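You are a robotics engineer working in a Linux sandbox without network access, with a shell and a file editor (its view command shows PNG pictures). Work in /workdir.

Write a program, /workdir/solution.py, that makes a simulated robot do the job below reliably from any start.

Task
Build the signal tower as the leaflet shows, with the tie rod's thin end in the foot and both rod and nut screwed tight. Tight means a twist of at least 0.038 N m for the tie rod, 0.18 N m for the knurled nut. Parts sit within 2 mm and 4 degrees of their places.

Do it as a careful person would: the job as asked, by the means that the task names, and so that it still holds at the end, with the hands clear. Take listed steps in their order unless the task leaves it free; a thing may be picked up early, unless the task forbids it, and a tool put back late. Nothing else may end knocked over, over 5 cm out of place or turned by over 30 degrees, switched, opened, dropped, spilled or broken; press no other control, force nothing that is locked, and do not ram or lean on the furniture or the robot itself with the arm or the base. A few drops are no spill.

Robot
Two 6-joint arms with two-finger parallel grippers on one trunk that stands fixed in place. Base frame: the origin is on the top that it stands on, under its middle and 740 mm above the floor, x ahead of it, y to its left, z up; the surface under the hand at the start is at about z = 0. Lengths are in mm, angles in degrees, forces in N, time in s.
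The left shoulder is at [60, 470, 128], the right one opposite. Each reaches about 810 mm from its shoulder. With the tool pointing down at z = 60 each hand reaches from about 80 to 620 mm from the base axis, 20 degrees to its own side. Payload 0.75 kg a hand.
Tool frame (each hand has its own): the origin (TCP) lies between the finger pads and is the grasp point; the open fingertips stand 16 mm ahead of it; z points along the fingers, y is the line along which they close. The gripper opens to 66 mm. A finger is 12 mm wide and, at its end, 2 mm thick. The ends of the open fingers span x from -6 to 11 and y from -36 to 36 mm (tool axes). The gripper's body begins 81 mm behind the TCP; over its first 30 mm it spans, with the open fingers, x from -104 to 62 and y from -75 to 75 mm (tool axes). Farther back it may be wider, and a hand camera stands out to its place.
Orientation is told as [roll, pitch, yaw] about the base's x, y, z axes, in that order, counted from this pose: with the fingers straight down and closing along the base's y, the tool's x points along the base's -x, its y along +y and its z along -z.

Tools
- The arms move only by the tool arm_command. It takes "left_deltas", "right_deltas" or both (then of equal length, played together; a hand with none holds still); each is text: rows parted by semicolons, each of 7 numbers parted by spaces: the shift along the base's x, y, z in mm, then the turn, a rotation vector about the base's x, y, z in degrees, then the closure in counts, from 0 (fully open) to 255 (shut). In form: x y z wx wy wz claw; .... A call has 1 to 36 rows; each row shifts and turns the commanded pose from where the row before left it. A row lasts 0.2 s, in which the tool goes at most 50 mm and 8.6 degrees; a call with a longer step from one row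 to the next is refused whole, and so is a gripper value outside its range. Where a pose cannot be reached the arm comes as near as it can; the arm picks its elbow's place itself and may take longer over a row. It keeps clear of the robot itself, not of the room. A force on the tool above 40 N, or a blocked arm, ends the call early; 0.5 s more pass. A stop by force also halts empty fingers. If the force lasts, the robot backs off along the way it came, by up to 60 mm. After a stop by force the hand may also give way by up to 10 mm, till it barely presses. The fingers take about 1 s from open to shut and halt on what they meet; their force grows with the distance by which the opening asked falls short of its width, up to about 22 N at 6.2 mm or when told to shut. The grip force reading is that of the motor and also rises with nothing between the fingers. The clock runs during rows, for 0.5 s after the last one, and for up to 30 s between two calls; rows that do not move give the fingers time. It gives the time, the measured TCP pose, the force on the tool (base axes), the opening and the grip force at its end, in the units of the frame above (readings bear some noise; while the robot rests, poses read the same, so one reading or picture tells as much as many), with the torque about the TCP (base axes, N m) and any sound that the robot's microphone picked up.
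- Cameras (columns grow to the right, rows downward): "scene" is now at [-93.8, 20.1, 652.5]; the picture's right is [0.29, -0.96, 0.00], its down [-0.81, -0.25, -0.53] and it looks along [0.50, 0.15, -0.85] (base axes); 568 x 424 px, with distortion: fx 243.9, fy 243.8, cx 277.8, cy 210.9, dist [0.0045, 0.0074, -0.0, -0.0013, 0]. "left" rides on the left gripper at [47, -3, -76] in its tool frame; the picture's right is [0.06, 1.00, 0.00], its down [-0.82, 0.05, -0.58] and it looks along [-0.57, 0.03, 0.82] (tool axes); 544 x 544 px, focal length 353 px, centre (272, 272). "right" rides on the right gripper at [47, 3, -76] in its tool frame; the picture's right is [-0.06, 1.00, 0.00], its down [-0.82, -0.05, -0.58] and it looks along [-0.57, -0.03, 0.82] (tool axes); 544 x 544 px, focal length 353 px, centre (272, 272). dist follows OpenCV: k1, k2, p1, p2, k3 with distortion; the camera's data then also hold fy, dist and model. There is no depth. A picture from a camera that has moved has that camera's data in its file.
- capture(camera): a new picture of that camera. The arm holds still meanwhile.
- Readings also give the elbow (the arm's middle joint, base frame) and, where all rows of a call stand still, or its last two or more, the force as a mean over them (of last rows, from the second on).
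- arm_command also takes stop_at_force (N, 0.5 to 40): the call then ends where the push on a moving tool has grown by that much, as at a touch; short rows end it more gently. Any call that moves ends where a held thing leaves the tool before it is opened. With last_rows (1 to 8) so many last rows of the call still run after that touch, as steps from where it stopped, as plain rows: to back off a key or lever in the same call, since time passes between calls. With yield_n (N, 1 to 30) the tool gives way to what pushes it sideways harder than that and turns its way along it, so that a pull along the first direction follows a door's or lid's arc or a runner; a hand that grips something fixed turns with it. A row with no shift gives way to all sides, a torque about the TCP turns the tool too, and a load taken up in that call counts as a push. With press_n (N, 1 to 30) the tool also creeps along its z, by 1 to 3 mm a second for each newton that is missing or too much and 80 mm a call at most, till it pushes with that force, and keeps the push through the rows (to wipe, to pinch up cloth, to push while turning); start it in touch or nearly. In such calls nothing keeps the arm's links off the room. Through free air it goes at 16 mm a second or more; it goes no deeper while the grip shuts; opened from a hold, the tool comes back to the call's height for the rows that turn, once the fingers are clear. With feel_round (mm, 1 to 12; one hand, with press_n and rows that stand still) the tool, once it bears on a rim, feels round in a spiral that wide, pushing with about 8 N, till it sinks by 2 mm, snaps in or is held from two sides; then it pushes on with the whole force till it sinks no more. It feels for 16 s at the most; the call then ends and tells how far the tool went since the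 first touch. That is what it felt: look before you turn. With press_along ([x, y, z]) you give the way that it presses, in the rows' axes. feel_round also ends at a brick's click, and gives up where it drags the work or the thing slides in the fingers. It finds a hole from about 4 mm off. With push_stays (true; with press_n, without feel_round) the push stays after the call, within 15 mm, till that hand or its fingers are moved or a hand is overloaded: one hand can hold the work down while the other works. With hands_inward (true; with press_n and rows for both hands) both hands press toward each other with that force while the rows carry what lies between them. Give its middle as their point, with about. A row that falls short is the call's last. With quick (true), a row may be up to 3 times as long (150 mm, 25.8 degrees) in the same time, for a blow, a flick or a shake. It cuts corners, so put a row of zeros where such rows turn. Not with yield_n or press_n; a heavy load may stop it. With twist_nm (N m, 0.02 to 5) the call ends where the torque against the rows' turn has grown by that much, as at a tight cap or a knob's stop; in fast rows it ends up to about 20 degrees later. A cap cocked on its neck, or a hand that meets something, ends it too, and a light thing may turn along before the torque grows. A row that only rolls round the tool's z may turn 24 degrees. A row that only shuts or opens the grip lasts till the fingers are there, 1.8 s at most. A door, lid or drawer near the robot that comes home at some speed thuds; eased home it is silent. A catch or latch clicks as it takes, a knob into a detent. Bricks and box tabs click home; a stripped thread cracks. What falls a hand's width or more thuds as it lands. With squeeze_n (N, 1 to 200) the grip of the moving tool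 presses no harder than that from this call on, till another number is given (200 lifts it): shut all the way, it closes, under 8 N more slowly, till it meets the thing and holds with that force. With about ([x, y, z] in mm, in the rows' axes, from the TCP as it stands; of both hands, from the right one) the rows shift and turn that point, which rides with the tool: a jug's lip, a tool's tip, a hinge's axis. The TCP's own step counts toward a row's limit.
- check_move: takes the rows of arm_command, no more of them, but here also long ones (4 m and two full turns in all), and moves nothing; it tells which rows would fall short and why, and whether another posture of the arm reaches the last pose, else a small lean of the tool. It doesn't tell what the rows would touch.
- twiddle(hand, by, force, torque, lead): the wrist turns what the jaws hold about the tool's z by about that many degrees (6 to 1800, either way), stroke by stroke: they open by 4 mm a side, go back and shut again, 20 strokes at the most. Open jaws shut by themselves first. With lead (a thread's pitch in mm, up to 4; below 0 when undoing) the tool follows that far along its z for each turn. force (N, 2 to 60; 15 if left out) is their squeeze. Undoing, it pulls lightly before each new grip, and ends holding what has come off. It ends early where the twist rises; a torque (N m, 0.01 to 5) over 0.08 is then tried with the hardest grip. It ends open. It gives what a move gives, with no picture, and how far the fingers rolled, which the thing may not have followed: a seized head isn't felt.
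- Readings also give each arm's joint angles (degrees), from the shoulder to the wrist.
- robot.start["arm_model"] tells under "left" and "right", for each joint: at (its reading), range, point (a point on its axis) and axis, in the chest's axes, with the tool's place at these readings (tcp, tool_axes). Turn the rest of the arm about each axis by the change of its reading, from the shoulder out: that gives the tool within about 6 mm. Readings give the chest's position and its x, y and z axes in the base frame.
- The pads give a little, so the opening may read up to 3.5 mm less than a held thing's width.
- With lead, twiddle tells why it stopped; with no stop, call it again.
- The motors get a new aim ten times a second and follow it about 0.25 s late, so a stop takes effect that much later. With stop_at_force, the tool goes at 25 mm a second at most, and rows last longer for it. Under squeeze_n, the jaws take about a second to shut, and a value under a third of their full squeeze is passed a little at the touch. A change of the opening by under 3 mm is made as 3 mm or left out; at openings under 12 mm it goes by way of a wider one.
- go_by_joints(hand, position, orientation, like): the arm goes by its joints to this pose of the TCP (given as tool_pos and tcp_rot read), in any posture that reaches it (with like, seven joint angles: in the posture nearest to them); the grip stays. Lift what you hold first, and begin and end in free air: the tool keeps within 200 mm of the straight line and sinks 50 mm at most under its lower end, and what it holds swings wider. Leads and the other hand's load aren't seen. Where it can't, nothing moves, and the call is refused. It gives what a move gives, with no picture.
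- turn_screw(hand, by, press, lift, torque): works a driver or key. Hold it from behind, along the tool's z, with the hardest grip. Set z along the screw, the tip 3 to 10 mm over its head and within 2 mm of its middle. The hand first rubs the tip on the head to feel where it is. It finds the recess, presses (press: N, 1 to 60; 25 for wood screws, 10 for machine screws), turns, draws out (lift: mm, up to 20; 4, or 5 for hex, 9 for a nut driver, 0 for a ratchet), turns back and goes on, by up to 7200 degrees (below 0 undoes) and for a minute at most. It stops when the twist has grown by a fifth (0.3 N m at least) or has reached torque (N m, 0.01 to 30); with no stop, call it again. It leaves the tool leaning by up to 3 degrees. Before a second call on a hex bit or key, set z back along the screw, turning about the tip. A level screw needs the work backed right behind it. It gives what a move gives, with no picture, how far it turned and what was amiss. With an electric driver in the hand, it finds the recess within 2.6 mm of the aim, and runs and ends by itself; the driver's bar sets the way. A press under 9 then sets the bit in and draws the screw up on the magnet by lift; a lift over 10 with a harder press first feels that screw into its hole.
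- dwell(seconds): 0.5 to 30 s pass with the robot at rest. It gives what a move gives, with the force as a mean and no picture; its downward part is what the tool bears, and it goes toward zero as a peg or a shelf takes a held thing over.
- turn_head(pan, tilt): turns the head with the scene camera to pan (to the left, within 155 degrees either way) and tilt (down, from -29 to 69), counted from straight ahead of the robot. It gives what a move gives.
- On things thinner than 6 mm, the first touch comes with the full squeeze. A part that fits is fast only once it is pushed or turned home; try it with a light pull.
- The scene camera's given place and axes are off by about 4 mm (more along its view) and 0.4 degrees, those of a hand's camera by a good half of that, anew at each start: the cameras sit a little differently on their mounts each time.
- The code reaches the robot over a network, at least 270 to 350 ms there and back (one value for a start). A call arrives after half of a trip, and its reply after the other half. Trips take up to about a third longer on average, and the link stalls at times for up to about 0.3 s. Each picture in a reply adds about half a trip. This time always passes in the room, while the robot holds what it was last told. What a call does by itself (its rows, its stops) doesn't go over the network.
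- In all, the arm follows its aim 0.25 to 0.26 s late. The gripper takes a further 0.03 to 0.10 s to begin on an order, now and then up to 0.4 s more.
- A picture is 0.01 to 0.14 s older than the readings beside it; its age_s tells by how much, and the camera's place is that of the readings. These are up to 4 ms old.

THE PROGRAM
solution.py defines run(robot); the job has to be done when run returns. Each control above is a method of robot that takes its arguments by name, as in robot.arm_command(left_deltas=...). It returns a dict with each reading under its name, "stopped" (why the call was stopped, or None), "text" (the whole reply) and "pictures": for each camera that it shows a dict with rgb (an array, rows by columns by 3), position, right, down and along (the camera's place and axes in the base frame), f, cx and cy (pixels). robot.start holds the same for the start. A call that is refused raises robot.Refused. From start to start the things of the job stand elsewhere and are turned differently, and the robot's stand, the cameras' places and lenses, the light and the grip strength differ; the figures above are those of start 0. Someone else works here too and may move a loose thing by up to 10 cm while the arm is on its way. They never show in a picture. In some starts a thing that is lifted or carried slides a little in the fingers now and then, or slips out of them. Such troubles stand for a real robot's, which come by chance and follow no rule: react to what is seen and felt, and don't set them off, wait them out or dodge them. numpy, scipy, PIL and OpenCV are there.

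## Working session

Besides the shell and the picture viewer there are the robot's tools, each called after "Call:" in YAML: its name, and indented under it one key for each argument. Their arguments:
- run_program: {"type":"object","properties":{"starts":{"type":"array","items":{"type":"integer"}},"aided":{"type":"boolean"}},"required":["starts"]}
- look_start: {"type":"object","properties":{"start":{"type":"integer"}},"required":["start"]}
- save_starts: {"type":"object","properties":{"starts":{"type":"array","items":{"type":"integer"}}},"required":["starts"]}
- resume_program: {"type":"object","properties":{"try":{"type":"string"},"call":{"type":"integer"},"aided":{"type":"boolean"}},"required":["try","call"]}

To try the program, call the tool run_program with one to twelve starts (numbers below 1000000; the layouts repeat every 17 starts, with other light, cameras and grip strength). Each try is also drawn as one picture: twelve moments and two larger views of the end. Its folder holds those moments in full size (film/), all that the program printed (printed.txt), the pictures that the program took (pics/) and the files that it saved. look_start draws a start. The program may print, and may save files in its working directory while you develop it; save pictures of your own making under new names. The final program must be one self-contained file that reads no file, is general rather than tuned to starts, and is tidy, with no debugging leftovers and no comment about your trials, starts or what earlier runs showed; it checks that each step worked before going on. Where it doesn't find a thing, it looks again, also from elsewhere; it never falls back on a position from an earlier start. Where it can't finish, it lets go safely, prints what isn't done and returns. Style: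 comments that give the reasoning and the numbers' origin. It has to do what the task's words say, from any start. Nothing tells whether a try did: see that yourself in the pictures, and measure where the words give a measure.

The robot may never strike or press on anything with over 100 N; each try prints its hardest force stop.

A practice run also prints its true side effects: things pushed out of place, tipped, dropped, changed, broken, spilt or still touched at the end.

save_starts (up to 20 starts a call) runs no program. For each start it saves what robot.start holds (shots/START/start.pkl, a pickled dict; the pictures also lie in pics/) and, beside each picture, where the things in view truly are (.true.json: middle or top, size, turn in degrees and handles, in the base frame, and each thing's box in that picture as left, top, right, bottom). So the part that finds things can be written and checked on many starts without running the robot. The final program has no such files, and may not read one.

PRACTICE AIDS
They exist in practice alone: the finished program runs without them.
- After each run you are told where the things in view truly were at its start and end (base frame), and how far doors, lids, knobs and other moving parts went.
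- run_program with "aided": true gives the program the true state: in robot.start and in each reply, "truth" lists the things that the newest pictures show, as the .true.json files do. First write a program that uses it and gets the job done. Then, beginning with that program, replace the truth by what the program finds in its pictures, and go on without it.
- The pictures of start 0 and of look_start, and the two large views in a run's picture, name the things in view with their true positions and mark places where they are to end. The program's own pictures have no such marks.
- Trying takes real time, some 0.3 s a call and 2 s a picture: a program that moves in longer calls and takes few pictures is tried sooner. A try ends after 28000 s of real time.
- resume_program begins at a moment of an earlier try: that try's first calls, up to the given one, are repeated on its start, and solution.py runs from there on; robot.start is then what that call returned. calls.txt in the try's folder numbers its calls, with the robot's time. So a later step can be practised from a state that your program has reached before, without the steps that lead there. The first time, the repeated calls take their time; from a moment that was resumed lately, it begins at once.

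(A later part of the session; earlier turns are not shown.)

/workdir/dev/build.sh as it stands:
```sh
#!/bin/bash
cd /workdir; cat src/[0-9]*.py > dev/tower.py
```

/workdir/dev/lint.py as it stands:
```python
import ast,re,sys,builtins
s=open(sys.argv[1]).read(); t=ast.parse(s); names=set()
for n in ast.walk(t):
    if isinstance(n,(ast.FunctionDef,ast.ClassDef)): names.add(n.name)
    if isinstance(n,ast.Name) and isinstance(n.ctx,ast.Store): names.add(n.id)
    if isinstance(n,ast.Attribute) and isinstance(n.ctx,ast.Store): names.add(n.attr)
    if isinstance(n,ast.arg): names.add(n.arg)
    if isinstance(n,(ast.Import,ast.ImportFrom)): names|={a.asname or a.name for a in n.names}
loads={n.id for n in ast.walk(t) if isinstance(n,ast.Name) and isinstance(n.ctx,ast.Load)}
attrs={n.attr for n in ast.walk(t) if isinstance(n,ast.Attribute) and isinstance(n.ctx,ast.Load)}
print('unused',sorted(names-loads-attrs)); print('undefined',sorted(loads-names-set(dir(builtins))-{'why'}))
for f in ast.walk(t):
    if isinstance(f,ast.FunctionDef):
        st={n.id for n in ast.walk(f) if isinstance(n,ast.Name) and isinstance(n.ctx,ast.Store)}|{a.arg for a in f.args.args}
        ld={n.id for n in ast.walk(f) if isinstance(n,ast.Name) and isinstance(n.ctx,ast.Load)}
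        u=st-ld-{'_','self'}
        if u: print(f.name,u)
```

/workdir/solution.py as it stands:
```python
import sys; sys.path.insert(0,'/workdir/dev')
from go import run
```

Call:
run_program:
  starts: [60,61,62,64,66,67,68,69]
  aided: true

```text
start 60: the program ran to its end; ended at 304 s after 171 calls; force stops 0; side effects: none; picture: runs/043_start60/film.png
truly, at the start (base frame, mm): buzzer middle [146.0, -269.0, 26.0], turned 78.0 degrees; white lamp tier middle [274.0, 0.0, 26.0], turned -140.0 degrees; blue lamp tier middle [299.0, 94.0, 26.0], turned 52.0 degrees; green lamp tier middle [107.0, 308.0, 26.0], turned 74.0 degrees; orange lamp tier middle [301.0, 337.0, 26.0], turned 76.0 degrees; red lamp tier middle [93.0, 143.0, 26.0], turned 68.0 degrees; tower cover middle [98.0, -88.0, 19.0], turned 35.0 degrees; tie rod middle [316.0, -158.0, 25.0], turned 0.0 degrees; knurled nut middle [255.0, -261.0, 17.0], turned -27.0 degrees; signal tower leaflet middle [475.0, 38.0, 133.0], turned -91.0 degrees; tower kit board middle [210.0, 20.0, 13.0], turned -90.0 degrees; tower foot middle [165.0, 20.0, 36.0], turned -90.0 degrees
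truly, at the end (base frame, mm): buzzer middle [146.0, -269.0, 26.0], turned 78.0 degrees; white lamp tier middle [274.0, 0.0, 26.0], turned -140.0 degrees; blue lamp tier middle [299.0, 94.0, 26.0], turned 52.0 degrees; green lamp tier middle [107.0, 308.0, 26.0], turned 74.0 degrees; orange lamp tier middle [301.0, 337.0, 26.0], turned 76.0 degrees; red lamp tier middle [93.0, 143.0, 26.0], turned 68.0 degrees; tower cover middle [98.0, -88.0, 19.0], turned 35.0 degrees; tie rod middle [165.0, 20.0, 156.0], turned -165.0 degrees; knurled nut middle [255.0, -261.0, 17.0], turned -27.0 degrees; tower kit board middle [210.0, 20.0, 13.0], turned -90.0 degrees; tower foot middle [165.0, 20.0, 36.0], turned -90.0 degrees; signal tower leaflet middle [475.0, 38.0, 133.0], turned -91.0 degrees
Trying again: the part slipped out of the fingers.
STOP ['rod'] 303.8

start 61: the program ran to its end; ended at 370 s after 213 calls; force stops 0; side effects: sg rod is still touched; picture: runs/043_start61/film.png
truly, at the start (base frame, mm): buzzer middle [55.0, -220.0, 22.0], turned 26.0 degrees; white lamp tier middle [324.0, 30.0, 26.0], turned -46.0 degrees; blue lamp tier middle [264.0, -75.0, 26.0], turned 101.0 degrees; green lamp tier middle [53.0, 136.0, 21.0], turned -146.0 degrees; orange lamp tier middle [289.0, 333.0, 26.0], turned -77.0 degrees; red lamp tier middle [15.0, 227.0, 17.0], turned -113.0 degrees; tower cover middle [75.0, -103.0, 19.0], turned -23.0 degrees; tie rod middle [316.0, -158.0, 25.0], turned 0.0 degrees; knurled nut middle [234.0, -331.0, 8.0], turned 75.0 degrees; signal tower leaflet middle [473.0, -31.0, 133.0], turned -90.0 degrees; tower kit board middle [210.0, 20.0, 13.0], turned -90.0 degrees; tower foot middle [165.0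, 20.0, 36.0], turned -90.0 degrees
truly, at the end (base frame, mm): buzzer middle [55.0, -220.0, 22.0], turned 26.0 degrees; white lamp tier middle [324.0, 30.0, 26.0], turned -46.0 degrees; blue lamp tier middle [263.0, -75.0, 26.0], turned 101.0 degrees; green lamp tier middle [53.0, 136.0, 21.0], turned -146.0 degrees; orange lamp tier middle [289.0, 333.0, 26.0], turned -77.0 degrees; red lamp tier middle [15.0, 227.0, 17.0], turned -113.0 degrees; tower cover middle [75.0, -103.0, 19.0], turned -23.0 degrees; tie rod middle [228.0, 8.0, 134.0], turned 42.0 degrees; knurled nut middle [234.0, -331.0, 8.0], turned 75.0 degrees; tower kit board middle [210.0, 20.0, 13.0], turned -90.0 degrees; tower foot middle [165.0, 20.0, 36.0], turned -90.0 degrees; signal tower leaflet middle [473.0, -31.0, 133.0], turned -90.0 degrees
Trying again: the part slipped out of the fingers.
STOP ['rod'] 370.0

start 62: the program ran to its end; ended at 299 s after 155 calls; force stops 0; side effects: none; picture: runs/043_start62/film.png
truly, at the start (base frame, mm): buzzer middle [189.0, -280.0, 26.0], turned -32.0 degrees; white lamp tier middle [325.0, 188.0, 26.0], turned -174.0 degrees; blue lamp tier middle [362.0, -169.0, 26.0], turned 76.0 degrees; green lamp tier middle [198.0, 194.0, 26.0], turned -47.0 degrees; orange lamp tier middle [288.0, 307.0, 21.0], turned 12.0 degrees; red lamp tier middle [241.0, 100.0, 26.0], turned -113.0 degrees; tower cover middle [161.0, 94.0, 16.0], turned -111.0 degrees; tie rod middle [416.0, -208.0, 25.0], turned 0.0 degrees; knurled nut middle [268.0, -338.0, 17.0], turned -119.0 degrees; tower foot middle [265.0, -30.0, 36.0], turned -90.0 degrees; tower kit board middle [310.0, -30.0, 13.0], turned -90.0 degrees; signal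 tower leaflet middle [567.0, -30.0, 133.0], turned -90.0 degrees
truly, at the end (base frame, mm): buzzer middle [189.0, -280.0, 26.0], turned -32.0 degrees; white lamp tier middle [325.0, 188.0, 26.0], turned -174.0 degrees; blue lamp tier middle [361.0, -169.0, 26.0], turned 75.0 degrees; green lamp tier middle [198.0, 194.0, 26.0], turned -47.0 degrees; orange lamp tier middle [288.0, 307.0, 21.0], turned 12.0 degrees; red lamp tier middle [241.0, 100.0, 26.0], turned -113.0 degrees; tower cover middle [161.0, 94.0, 16.0], turned -111.0 degrees; tie rod middle [265.0, -30.0, 156.0], turned 119.0 degrees; knurled nut middle [268.0, -338.0, 17.0], turned -119.0 degrees; tower kit board middle [310.0, -30.0, 13.0], turned -90.0 degrees; tower foot middle [265.0, -30.0, 36.0], turned -90.0 degrees; signal tower leaflet middle [567.0, -30.0, 133.0], turned -90.0 degrees
Trying again: the part slipped out of the fingers.
STOP ['rod'] 298.6

start 64: the program ran to its end; ended at 385 s after 240 calls; force stops 0; side effects: none; picture: runs/043_start64/film.png
truly, at the start (base frame, mm): buzzer middle [230.0, -215.0, 26.0], turned 27.0 degrees; white lamp tier middle [378.0, 37.0, 26.0], turned -14.0 degrees; blue lamp tier middle [397.0, 161.0, 26.0], turned -101.0 degrees; green lamp tier middle [214.0, 352.0, 26.0], turned -52.0 degrees; orange lamp tier middle [416.0, 345.0, 26.0], turned -49.0 degrees; red lamp tier middle [197.0, 246.0, 26.0], turned -105.0 degrees; tower cover middle [178.0, -83.0, 19.0], turned -103.0 degrees; tie rod middle [416.0, -108.0, 25.0], turned 0.0 degrees; knurled nut middle [296.0, -226.0, 17.0], turned 116.0 degrees; tower foot middle [265.0, 70.0, 36.0], turned -90.0 degrees; tower kit board middle [310.0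, 70.0, 13.0], turned -90.0 degrees; signal tower leaflet middle [572.0, 77.0, 133.0], turned -91.0 degrees
truly, at the end (base frame, mm): buzzer middle [230.0, -215.0, 26.0], turned 27.0 degrees; white lamp tier middle [378.0, 37.0, 26.0], turned -14.0 degrees; blue lamp tier middle [397.0, 161.0, 26.0], turned -101.0 degrees; green lamp tier middle [214.0, 352.0, 26.0], turned -52.0 degrees; orange lamp tier middle [416.0, 345.0, 26.0], turned -49.0 degrees; red lamp tier middle [197.0, 246.0, 26.0], turned -105.0 degrees; tower cover middle [178.0, -83.0, 19.0], turned -103.0 degrees; tie rod middle [265.0, 70.0, 156.0], turned 177.0 degrees; knurled nut middle [296.0, -226.0, 17.0], turned 116.0 degrees; tower foot middle [265.0, 70.0, 36.0], turned -90.0 degrees; tower kit board middle [310.0, 70.0, 13.0], turned -90.0 degrees; signal tower leaflet middle [572.0, 77.0, 133.0], turned -91.0 degrees
Trying again: the part slipped out of the fingers.
Trying again: the rod was not found.
STOP ['rod'] 385.1

start 66: the program ran to its end; ended at 256 s after 145 calls; force stops 0; side effects: none; picture: runs/043_start66/film.png
truly, at the start (base frame, mm): buzzer middle [216.0, -331.0, 26.0], turned 19.0 degrees; white lamp tier middle [362.0, 111.0, 26.0], turned -166.0 degrees; blue lamp tier middle [408.0, -40.0, 26.0], turned 7.0 degrees; green lamp tier middle [93.0, 150.0, 17.0], turned 28.0 degrees; orange lamp tier middle [253.0, 250.0, 26.0], turned -115.0 degrees; red lamp tier middle [198.0, 92.0, 26.0], turned 87.0 degrees; tower cover middle [67.0, -167.0, 10.0], turned 158.0 degrees; tie rod middle [416.0, -208.0, 25.0], turned 0.0 degrees; knurled nut middle [274.0, -261.0, 17.0], turned 84.0 degrees; tower foot middle [265.0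, -30.0, 36.0], turned -90.0 degrees; tower kit board middle [310.0, -30.0, 13.0], turned -90.0 degrees; signal tower leaflet middle [575.0, -30.0, 133.0], turned -90.0 degrees
truly, at the end (base frame, mm): buzzer middle [216.0, -331.0, 26.0], turned 19.0 degrees; white lamp tier middle [362.0, 111.0, 26.0], turned -166.0 degrees; blue lamp tier middle [408.0, -40.0, 26.0], turned 7.0 degrees; green lamp tier middle [93.0, 150.0, 17.0], turned 28.0 degrees; orange lamp tier middle [253.0, 250.0, 26.0], turned -115.0 degrees; red lamp tier middle [198.0, 92.0, 26.0], turned 87.0 degrees; tower cover middle [67.0, -167.0, 10.0], turned 158.0 degrees; tie rod middle [265.0, -30.0, 156.0], turned -49.0 degrees; knurled nut middle [274.0, -261.0, 17.0], turned 84.0 degrees; tower foot middle [265.0, -30.0, 36.0], turned -90.0 degrees; tower kit board middle [310.0, -30.0, 13.0], turned -90.0 degrees; signal tower leaflet middle [575.0, -30.0, 133.0], turned -90.0 degrees
Trying again: the part slipped out of the fingers.
STOP ['rod'] 255.4

start 67: the program ran to its end; ended at 278 s after 181 calls; force stops 0; side effects: none; picture: runs/043_start67/film.png
truly, at the start (base frame, mm): buzzer middle [156.0, -216.0, 22.0], turned 105.0 degrees; white lamp tier middle [427.0, 116.0, 26.0], turned -171.0 degrees; blue lamp tier middle [310.0, -118.0, 26.0], turned -18.0 degrees; green lamp tier middle [213.0, 404.0, 22.0], turned 64.0 degrees; orange lamp tier middle [319.0, 336.0, 26.0], turned 73.0 degrees; red lamp tier middle [156.0, 224.0, 22.0], turned -108.0 degrees; tower cover middle [182.0, -68.0, 19.0], turned -96.0 degrees; tie rod middle [416.0, -108.0, 25.0], turned 0.0 degrees; knurled nut middle [305.0, -262.0, 11.0], turned 76.0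 degrees; tower foot middle [265.0, 70.0, 36.0], turned -90.0 degrees; tower kit board middle [310.0, 70.0, 13.0], turned -90.0 degrees; signal tower leaflet middle [571.0, 69.0, 133.0], turned -90.0 degrees
truly, at the end (base frame, mm): buzzer middle [156.0, -215.0, 22.0], turned 105.0 degrees; white lamp tier middle [427.0, 116.0, 26.0], turned -171.0 degrees; blue lamp tier middle [310.0, -118.0, 26.0], turned -19.0 degrees; green lamp tier middle [213.0, 405.0, 22.0], turned 64.0 degrees; orange lamp tier middle [319.0, 336.0, 26.0], turned 73.0 degrees; red lamp tier middle [156.0, 224.0, 22.0], turned -108.0 degrees; tower cover middle [182.0, -68.0, 19.0], turned -96.0 degrees; tie rod middle [265.0, 70.0, 156.0], turned -170.0 degrees; knurled nut middle [305.0, -262.0, 11.0], turned 76.0 degrees; tower kit board middle [310.0, 70.0, 13.0], turned -90.0 degrees; tower foot middle [265.0, 70.0, 36.0], turned -90.0 degrees; signal tower leaflet middle [571.0, 69.0, 133.0], turned -90.0 degrees
fault: did not drop
STOP ['rod'] 277.9

start 68: the program ran to its end; ended at 331 s after 221 calls; force stops 0; side effects: none; picture: runs/043_start68/film.png
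truly, at the start (base frame, mm): buzzer middle [192.0, -181.0, 26.0], turned 104.0 degrees; white lamp tier middle [387.0, 143.0, 26.0], turned 0.0 degrees; blue lamp tier middle [276.0, -146.0, 26.0], turned -109.0 degrees; green lamp tier middle [147.0, 282.0, 26.0], turned 152.0 degrees; orange lamp tier middle [321.0, 271.0, 26.0], turned -134.0 degrees; red lamp tier middle [124.0, 196.0, 26.0], turned 111.0 degrees; tower cover middle [158.0, -103.0, 19.0], turned -56.0 degrees; tie rod middle [366.0, -158.0, 25.0], turned 0.0 degrees; knurled nut middle [326.0, -223.0, 17.0], turned 97.0 degrees; tower foot middle [215.0, 20.0, 36.0], turned -90.0 degrees; tower kit board middle [260.0, 20.0, 13.0], turned -90.0 degrees; signal tower leaflet middle [527.0, 17.0, 133.0], turned -90.0 degrees
truly, at the end (base frame, mm): buzzer middle [192.0, -181.0, 26.0], turned 104.0 degrees; white lamp tier middle [387.0, 143.0, 26.0], turned 0.0 degrees; blue lamp tier middle [276.0, -146.0, 26.0], turned -109.0 degrees; green lamp tier middle [147.0, 282.0, 26.0], turned 152.0 degrees; orange lamp tier middle [321.0, 271.0, 26.0], turned -134.0 degrees; red lamp tier middle [124.0, 196.0, 26.0], turned 111.0 degrees; tower cover middle [158.0, -103.0, 19.0], turned -56.0 degrees; tie rod middle [365.0, -159.0, 25.0], turned 180.0 degrees; knurled nut middle [326.0, -223.0, 17.0], turned 97.0 degrees
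Trying again: the rod could not be made out in the fingers.
Trying again: the rod could not be made out in the fingers.
Trying again: the rod could not be made out in the fingers.
Trying again: the rod could not be made out in the fingers.
Trying again: the rod could not be made out in the fingers.
Trying again: the rod could not be made out in the fingers.
Trying again: the rod could not be made out in the fingers.
Trying again: the rod could not be made out in the fingers.
Trying again: the rod could not be made out in the fingers.
Trying again: the rod could not be made out in the fingers.
Trying again: the rod could not be made out in the fingers.
GIVING UP the rod could not be made out in the fingers
END 0 {} 330.5 cpu 40

start 69: the program ran to its end; ended at 240 s after 127 calls; force stops 0; side effects: none; picture: runs/043_start69/film.png
truly, at the start (base frame, mm): buzzer middle [105.0, -297.0, 26.0], turned 37.0 degrees; white lamp tier middle [338.0, 148.0, 26.0], turned 173.0 degrees; blue lamp tier middle [194.0, -135.0, 26.0], turned -170.0 degrees; green lamp tier middle [99.0, 318.0, 26.0], turned 65.0 degrees; orange lamp tier middle [207.0, 284.0, 26.0], turned 143.0 degrees; red lamp tier middle [72.0, 212.0, 26.0], turned 149.0 degrees; tower cover middle [53.0, -123.0, 14.0], turned -169.0 degrees; tie rod middle [316.0, -158.0, 25.0], turned 0.0 degrees; knurled nut middle [188.0, -252.0, 17.0], turned 0.0 degrees
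truly, at the end (base frame, mm): buzzer middle [105.0, -297.0, 26.0], turned 37.0 degrees; white lamp tier middle [338.0, 148.0, 26.0], turned 173.0 degrees; blue lamp tier middle [194.0, -135.0, 26.0], turned -170.0 degrees; green lamp tier middle [99.0, 318.0, 26.0], turned 65.0 degrees; orange lamp tier middle [207.0, 284.0, 26.0], turned 143.0 degrees; red lamp tier middle [72.0, 212.0, 26.0], turned 149.0 degrees; tower cover middle [53.0, -123.0, 14.0], turned -169.0 degrees; tie rod middle [165.0, 20.0, 156.0], turned -166.0 degrees; knurled nut middle [188.0, -252.0, 17.0], turned 0.0 degrees; tower foot middle [165.0, 20.0, 36.0], turned -90.0 degrees; tower kit board middle [210.0, 20.0, 13.0], turned -90.0 degrees; signal tower leaflet middle [481.0, 26.0, 133.0], turned -90.0 degrees
Trying again: the tower was not seen.
Trying again: the tower stands 80 mm from where it was.
STOP ['rod'] 239.9
```

```bash
cd /workdir; for s in 61 68 64; do echo == $s; sed -n '/#### FAULT/,$p' runs/043_start$s/trace.txt | grep -v "^ \|^$\|Traceback\|settle" | cut -c1-170 | head -42; done
```

```text
== 61
[77 142] #### FAULT ['lift', 'rod', 30]
tower.Slipped: the part slipped out of the fingers
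[87 160] found blue [ 53.9 -95.3  26.1] 1
[87 160] found nut [  24.4 -351.8    7.4] 178
[87 160] found buzzer [-155.2 -241.    20.5] 17
[87 160] found white [113.6   8.6  27.5] 0
[87 160] found rod [  83.6 -158.6   13. ] 90
[91 169] found rod [  83.5 -158.    13. ] 90
[95 177] found rod [  83.6 -158.6   13. ] 90
[99 188] found cover [-134.8 -123.6   18.9] 0
[99 188] found rod [  83.3 -158.1   13. ] 90
[103 196] found rod [  83.  -157.6   13. ] 90
[107 201] found rod [  83.2 -158.4   13. ] 90
[111 207] found rod [  83.2 -158.1   13. ] 90
[115 212] found rod [  83.6 -158.6   13. ] 90
[119 218] found rod [  83.4 -158.1   13. ] 90
[123 223] found rod [  83.7 -158.5   13. ] 90
[127 228] found rod [  83.9 -158.5   13. ] 90
[131 234] found rod [  83.4 -157.9   13. ] 90
[135 239] found rod [  83.2 -157.9   13. ] 90
[139 244] found rod [  83.3 -158.3   13. ] 90
[143 250] found rod [  83.  -158.4   13. ] 90
[148 262] confirm rod 0.68 [ 0.4  0.  -0. ] True
[148 262] found rod [  83.3 -158.4   13. ] 90
[164 290] found red [-195.9  207.4   15.5] 0
[164 290] found orange [ 78.7 313.2  26.8] 2
[164 290] found green [-156.6  116.5   21.3] 17
[171 306] confirm rod 0.67 [-0.1 -0.   0. ] True
[171 306] found rod [  83.2 -158.4   13. ] 90
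[175 314] take rod [-0.4 -1.  -0.2] 6.8 [ 54.3  19.2 103.7   0.2  58.1 145.5]
[185 334] tower 0.81 [0.2 0.2 0.3] [0.1 0. ]
[185 334]   rod 0.84 0.87 [-1.3  0.4 -2.  -0.   0.3  0. ] -6.4 tip [ 0.1  1.  26.3]
[198 350] tower 0.79 [0.3 0.  0.4] [0.1 0. ]
[198 350]   rod 0.87 0.88 [-0.3  0.5  0.2  0.1  0.1 -0. ] 0.0 tip [-1.4  0.   2.7]
[206 360] tower 0.79 [-0.3  0.1  0.2] [ 0.1 -0. ]
[206 360]   rod 0.88 0.89 [ 0.1 -0.4  0.1 -0.  -0.   0. ] 0.1 tip [ 0.6 -0.   6.4]
[211 366] tower 0.8 [ 0.1 -0.2  0.3] [0.1 0. ]
[211 366]   rod 0.84 0.84 [ 0.   0.2  0.2  0.  -0.  -0. ] -0.0 tip [ 1.  -0.1 -4.6]
[213 370] #### FAULT ['stop_screw', 'rod']
== 68
[77 136] #### FAULT ['swing', 'rod', 12, 4, 0]
[86 154] tower 0.86 [-0.  -0.4  0.1] [0.1 0. ]
[86 154]   rod 0.34 0.39 [ 0.7 -2.9  0.1 -1.1 -1.3  0. ] 3.0 tip [-0.5 -1.2 30.3]
tower.Failed: the rod could not be made out in the fingers
[97 167] tower 0.88 [0.3 0.4 0. ] [0.1 0. ]
[97 167]   rod 0.3 0.36 [-0.2 -2.4  0.1 -1.1 -1.5 -0. ] 9.3 tip [-2.5 -1.2 29. ]
tower.Failed: the rod could not be made out in the fingers
[108 181] tower 0.91 [ 0.1 -0.1  0.2] [0.1 0. ]
[108 181]   rod 0.15 0.24 [-1.2 -2.2  0.9 -0.9  0.8 -0. ] -17.9 tip [-2.9  0.6 31.9]
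tower.Failed: the rod could not be made out in the fingers
[119 196] tower 0.92 [-0.3 -0.  -0. ] [ 0.1 -0. ]
[119 196]   rod 0.17 0.29 [ 0.7 -2.2  0.  -0.8 -0.3 -0. ] -18.0 tip [-2.  -1.2 30.6]
tower.Failed: the rod could not be made out in the fingers
[130 208] tower 0.92 [0.1 0.1 0. ] [ 0.1 -0. ]
[130 208]   rod 0.25 0.34 [ 1.2 -2.2 -0.1 -1.1 -1.9  0. ] -18.1 tip [-2.2 -2.4 30. ]
tower.Failed: the rod could not be made out in the fingers
[141 222] tower 0.91 [-0.1 -0.2 -0.1] [0.1 0. ]
[141 222]   rod 0.29 0.31 [-0.1 -2.9  0.9 -1.3 -0.5  0. ] -8.8 tip [-3.5 -0.5 31.7]
tower.Failed: the rod could not be made out in the fingers
[152 236] tower 0.9 [-0.  -0.1  0.3] [0.1 0. ]
[152 236]   rod 0.28 0.35 [ 2.5 -2.3 -0.2 -1.1 -1.9 -0. ] -12.1 tip [-0.4 -2.7 29.7]
tower.Failed: the rod could not be made out in the fingers
[163 249] tower 0.89 [ 0.  -0.   0.1] [0.1 0. ]
[163 249]   rod 0.28 0.3 [ 1.5 -1.6 -0.  -0.8 -0.8 -0. ] 2.3 tip [-0.7 -2.9 29.3]
tower.Failed: the rod could not be made out in the fingers
[174 263] tower 0.9 [0.2 0.  0. ] [0.1 0. ]
[174 263]   rod 0.34 0.36 [ 1.5 -2.6 -1.3 -1.2 -1.6  0. ] -17.5 tip [-3.9 -2.2 28.6]
tower.Failed: the rod could not be made out in the fingers
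[185 277] tower 0.92 [-0.1 -0.1 -0. ] [0.1 0. ]
[185 277]   rod 0.3 0.37 [-1.  -2.6 -1.1 -1.3 -0.9 -0. ] -18.5 tip [-2.1 -1.  28.6]
tower.Failed: the rod could not be made out in the fingers
[196 290] tower 0.94 [0.1 0.1 0.4] [0. 0.]
[196 290]   rod 0.27 0.33 [ 3.8 -2.2 -0.1 -1.  -2.8 -0. ] -17.2 tip [-1.9 -3.7 28.7]
tower.Failed: the rod could not be made out in the fingers
[207 303] tower 0.9 [ 0.  -0.2  0.1] [0.1 0. ]
[207 303]   rod 0.44 0.45 [ 0.5 -2.7 -0.  -1.3 -0.8  0. ] 2.6 tip [-3.1 -1.8 30.1]
tower.Failed: the rod could not be made out in the fingers
[212 312] held 0.85 [ 25.1   0.1   0.4   0.  -13.1   0. ]
== 64
[77 133] #### FAULT ['carry', 'rod', 0.3]
tower.Slipped: the part slipped out of the fingers
[88 152] found white [ 67.4 -33.4  26.7] 0
[88 152] found cover [-132.2 -152.6   17.9] 0
[88 152] found rod [  48.3 -102.4   13. ] 90
[92 161] found blue [87.2 91.3 25.6] 0
[92 161] found nut [ -14.4 -295.5   17.1] 2
[92 161] found rod [  47.8 -101.8   13. ] 90
[96 168] found rod [  47.7 -102.4   13. ] 90
[100 175] found buzzer [ -80.1 -284.7   25.8] 1
[100 175] found rod [  48.2 -101.8   13. ] 90
[104 181] found rod [  48.  -102.8   13. ] 90
[108 186] found rod [  48.1 -102.8   13. ] 90
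[112 192] found rod [  48.1 -102.4   13. ] 90
[116 197] found rod [  48.3 -102.7   13. ] 90
[120 202] found rod [  47.5 -102.5   13. ] 90
[124 207] found rod [  48.1 -102.1   13. ] 90
[128 212] found rod [  48.3 -102.5   13. ] 90
[132 217] found rod [  48.2 -102.6   13. ] 90
[136 222] found rod [  47.8 -102.4   13. ] 90
[140 226] found rod [  47.9 -102.2   13. ] 90
[144 231] found rod [  48.3 -102.1   13. ] 90
[148 236] found rod [  47.7 -102.6   13. ] 90
[152 241] found rod [  48.  -102.5   13. ] 90
[156 246] found rod [  47.7 -102.3   13. ] 90
[160 251] found rod [  47.7 -102.3   13. ] 90
[164 257] found rod [  47.8 -102.5   13. ] 90
tower.Failed: the rod was not found
[169 263] found blue [87.1 91.2 25.1] 0
[169 263] found white [ 67.5 -33.5  26.8] 0
[169 263] found rod [  47.6 -103.4   13. ] 90
[173 271] found rod [  48.  -102.4   13. ] 90
[177 277] found rod [  47.5 -102.5   13. ] 90
[181 282] found nut [ -14.  -295.7   17.4] 2
[181 282] found rod [  48.2 -102.2   13. ] 90
[185 291] found buzzer [ -80.  -284.9   25.8] 0
[185 291] found rod [  48.1 -102.8   13. ] 90
[189 298] found cover [-132.6 -152.9   18.2] 1
[189 298] found rod [  47.7 -102.6   13. ] 90
[196 312] found red [-113.4  175.9   25.3] 1
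[196 312] found orange [105.2 275.   26. ] 0
[196 312] found green [-96.4 282.1  26. ] 1
```

View /workdir/runs/043_start61/film.png

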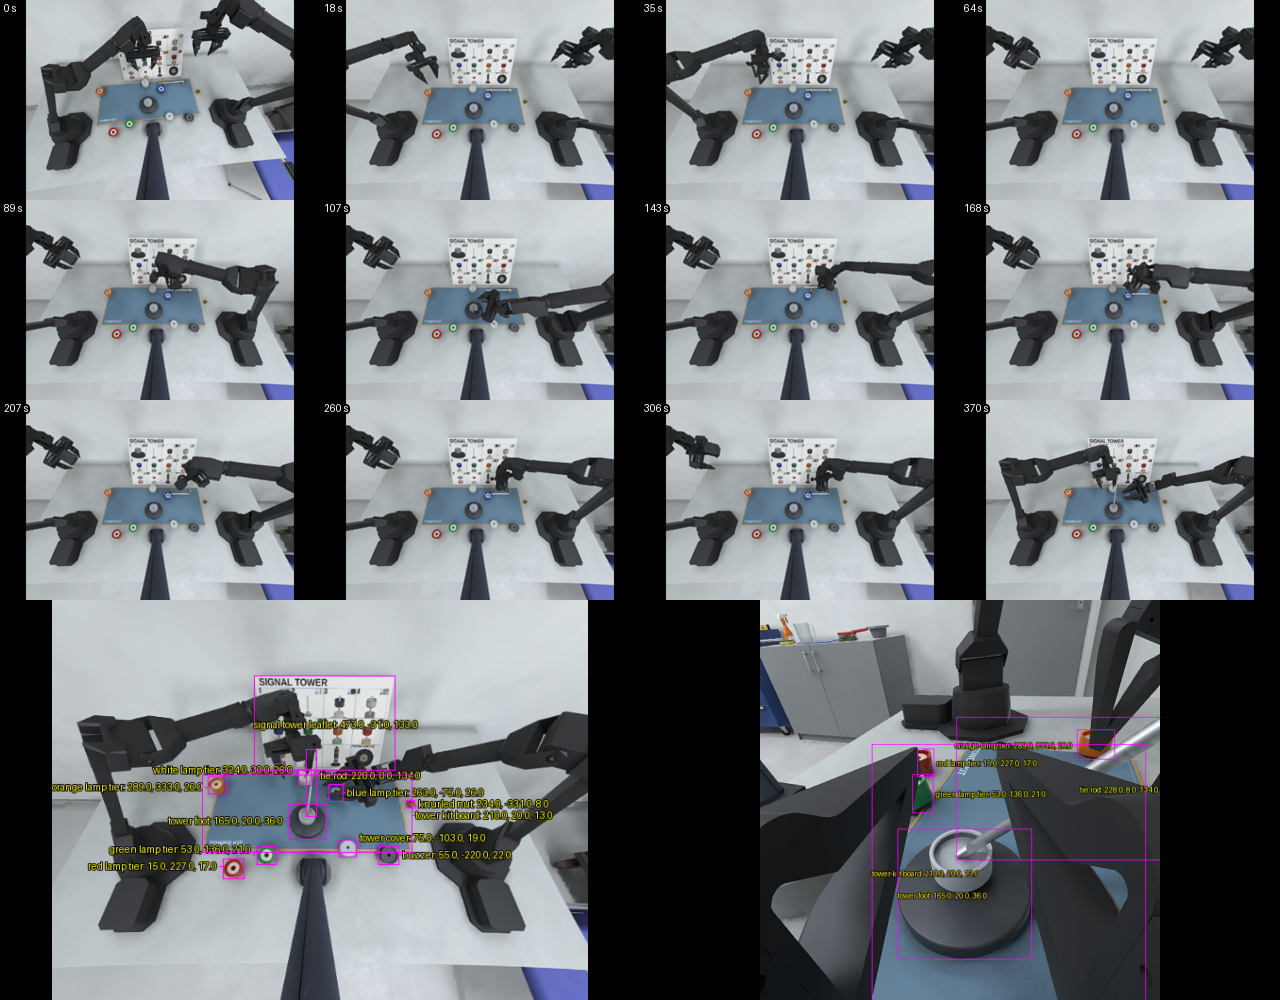

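```bash
cd /workdir; ls; ls src dev; wc -l src/*.py; cat dev/stub.sh dev/final.sh
```

```text
dev
pics
runs
shots
solution.py
src
start0
dev:
D.pkl
G.pkl
__pycache__
audit.py
build.sh
c1.py
c2.py
c3.py
c4.py
c5.py
c6.py
d0.py
d1.py
d2.py
d3.py
d4.py
d5.py
d6.py
d7.py
d8.py
d9.py
e1.py
e2.py
e3.py
e4.py
e5.py
e6.py
e7.py
e8.py
e9.py
e_desc.py
e_t1.py
e_t2.py
ed.py
entry_q.pkl
faults.json
faults.py
final.py
final.sh
g1.py
go.py
h1.py
harness.py
hooks.py
j1.py
j2.py
j3.py
kin.py
leaf_all.png
lib.py
lint.py
lp.py
m1.py
mont.py
n1.py
n2.py
n3.py
n4.py
o1.py
o2.py
old_job.py
pic.py
plot.py
q1.py
q10.py
q2.py
q3.py
q4.py
q5.py
q6.py
q7.py
q8.py
q9.py
r1.py
r2.py
r3.py
r4.py
r5.py
replay.py
rerun.py
resume.txt
s1.py
s2.py
s3.py
s4.py
s5.py
s6.py
s7.py
s8.py
s9.py
show.py
solution_v1.py
stub.sh
t1.py
t2.py
t3.py
t4.py
t5.py
t6.py
t7.py
t8.py
t9.py
tower.py
v0.py
v1.py
v10.py
v7.py
v8.py
v9.py
vis0.py
x1.py
x2.py
x3.py
x4.py

src:
10_base.py
20_arm.py
30_view.py
35_kit.py
37_find.py
40_room.py
50_robot.py
60_survey.py
70_job.py
   119 src/10_base.py
   133 src/20_arm.py
   278 src/30_view.py
   138 src/35_kit.py
   172 src/37_find.py
   126 src/40_room.py
   256 src/50_robot.py
   222 src/60_survey.py
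   477 src/70_job.py
  1921 total
#!/bin/bash
cd /workdir; sh dev/build.sh; printf "import sys; sys.path.insert(0,'/workdir/dev')\nfrom go import run\n" > solution.py
#!/bin/bash
cd /workdir; cat src/[0-9]*.py | grep -v '# dev$' > solution.py; python3 dev/lint.py solution.py; md5sum solution.py
```

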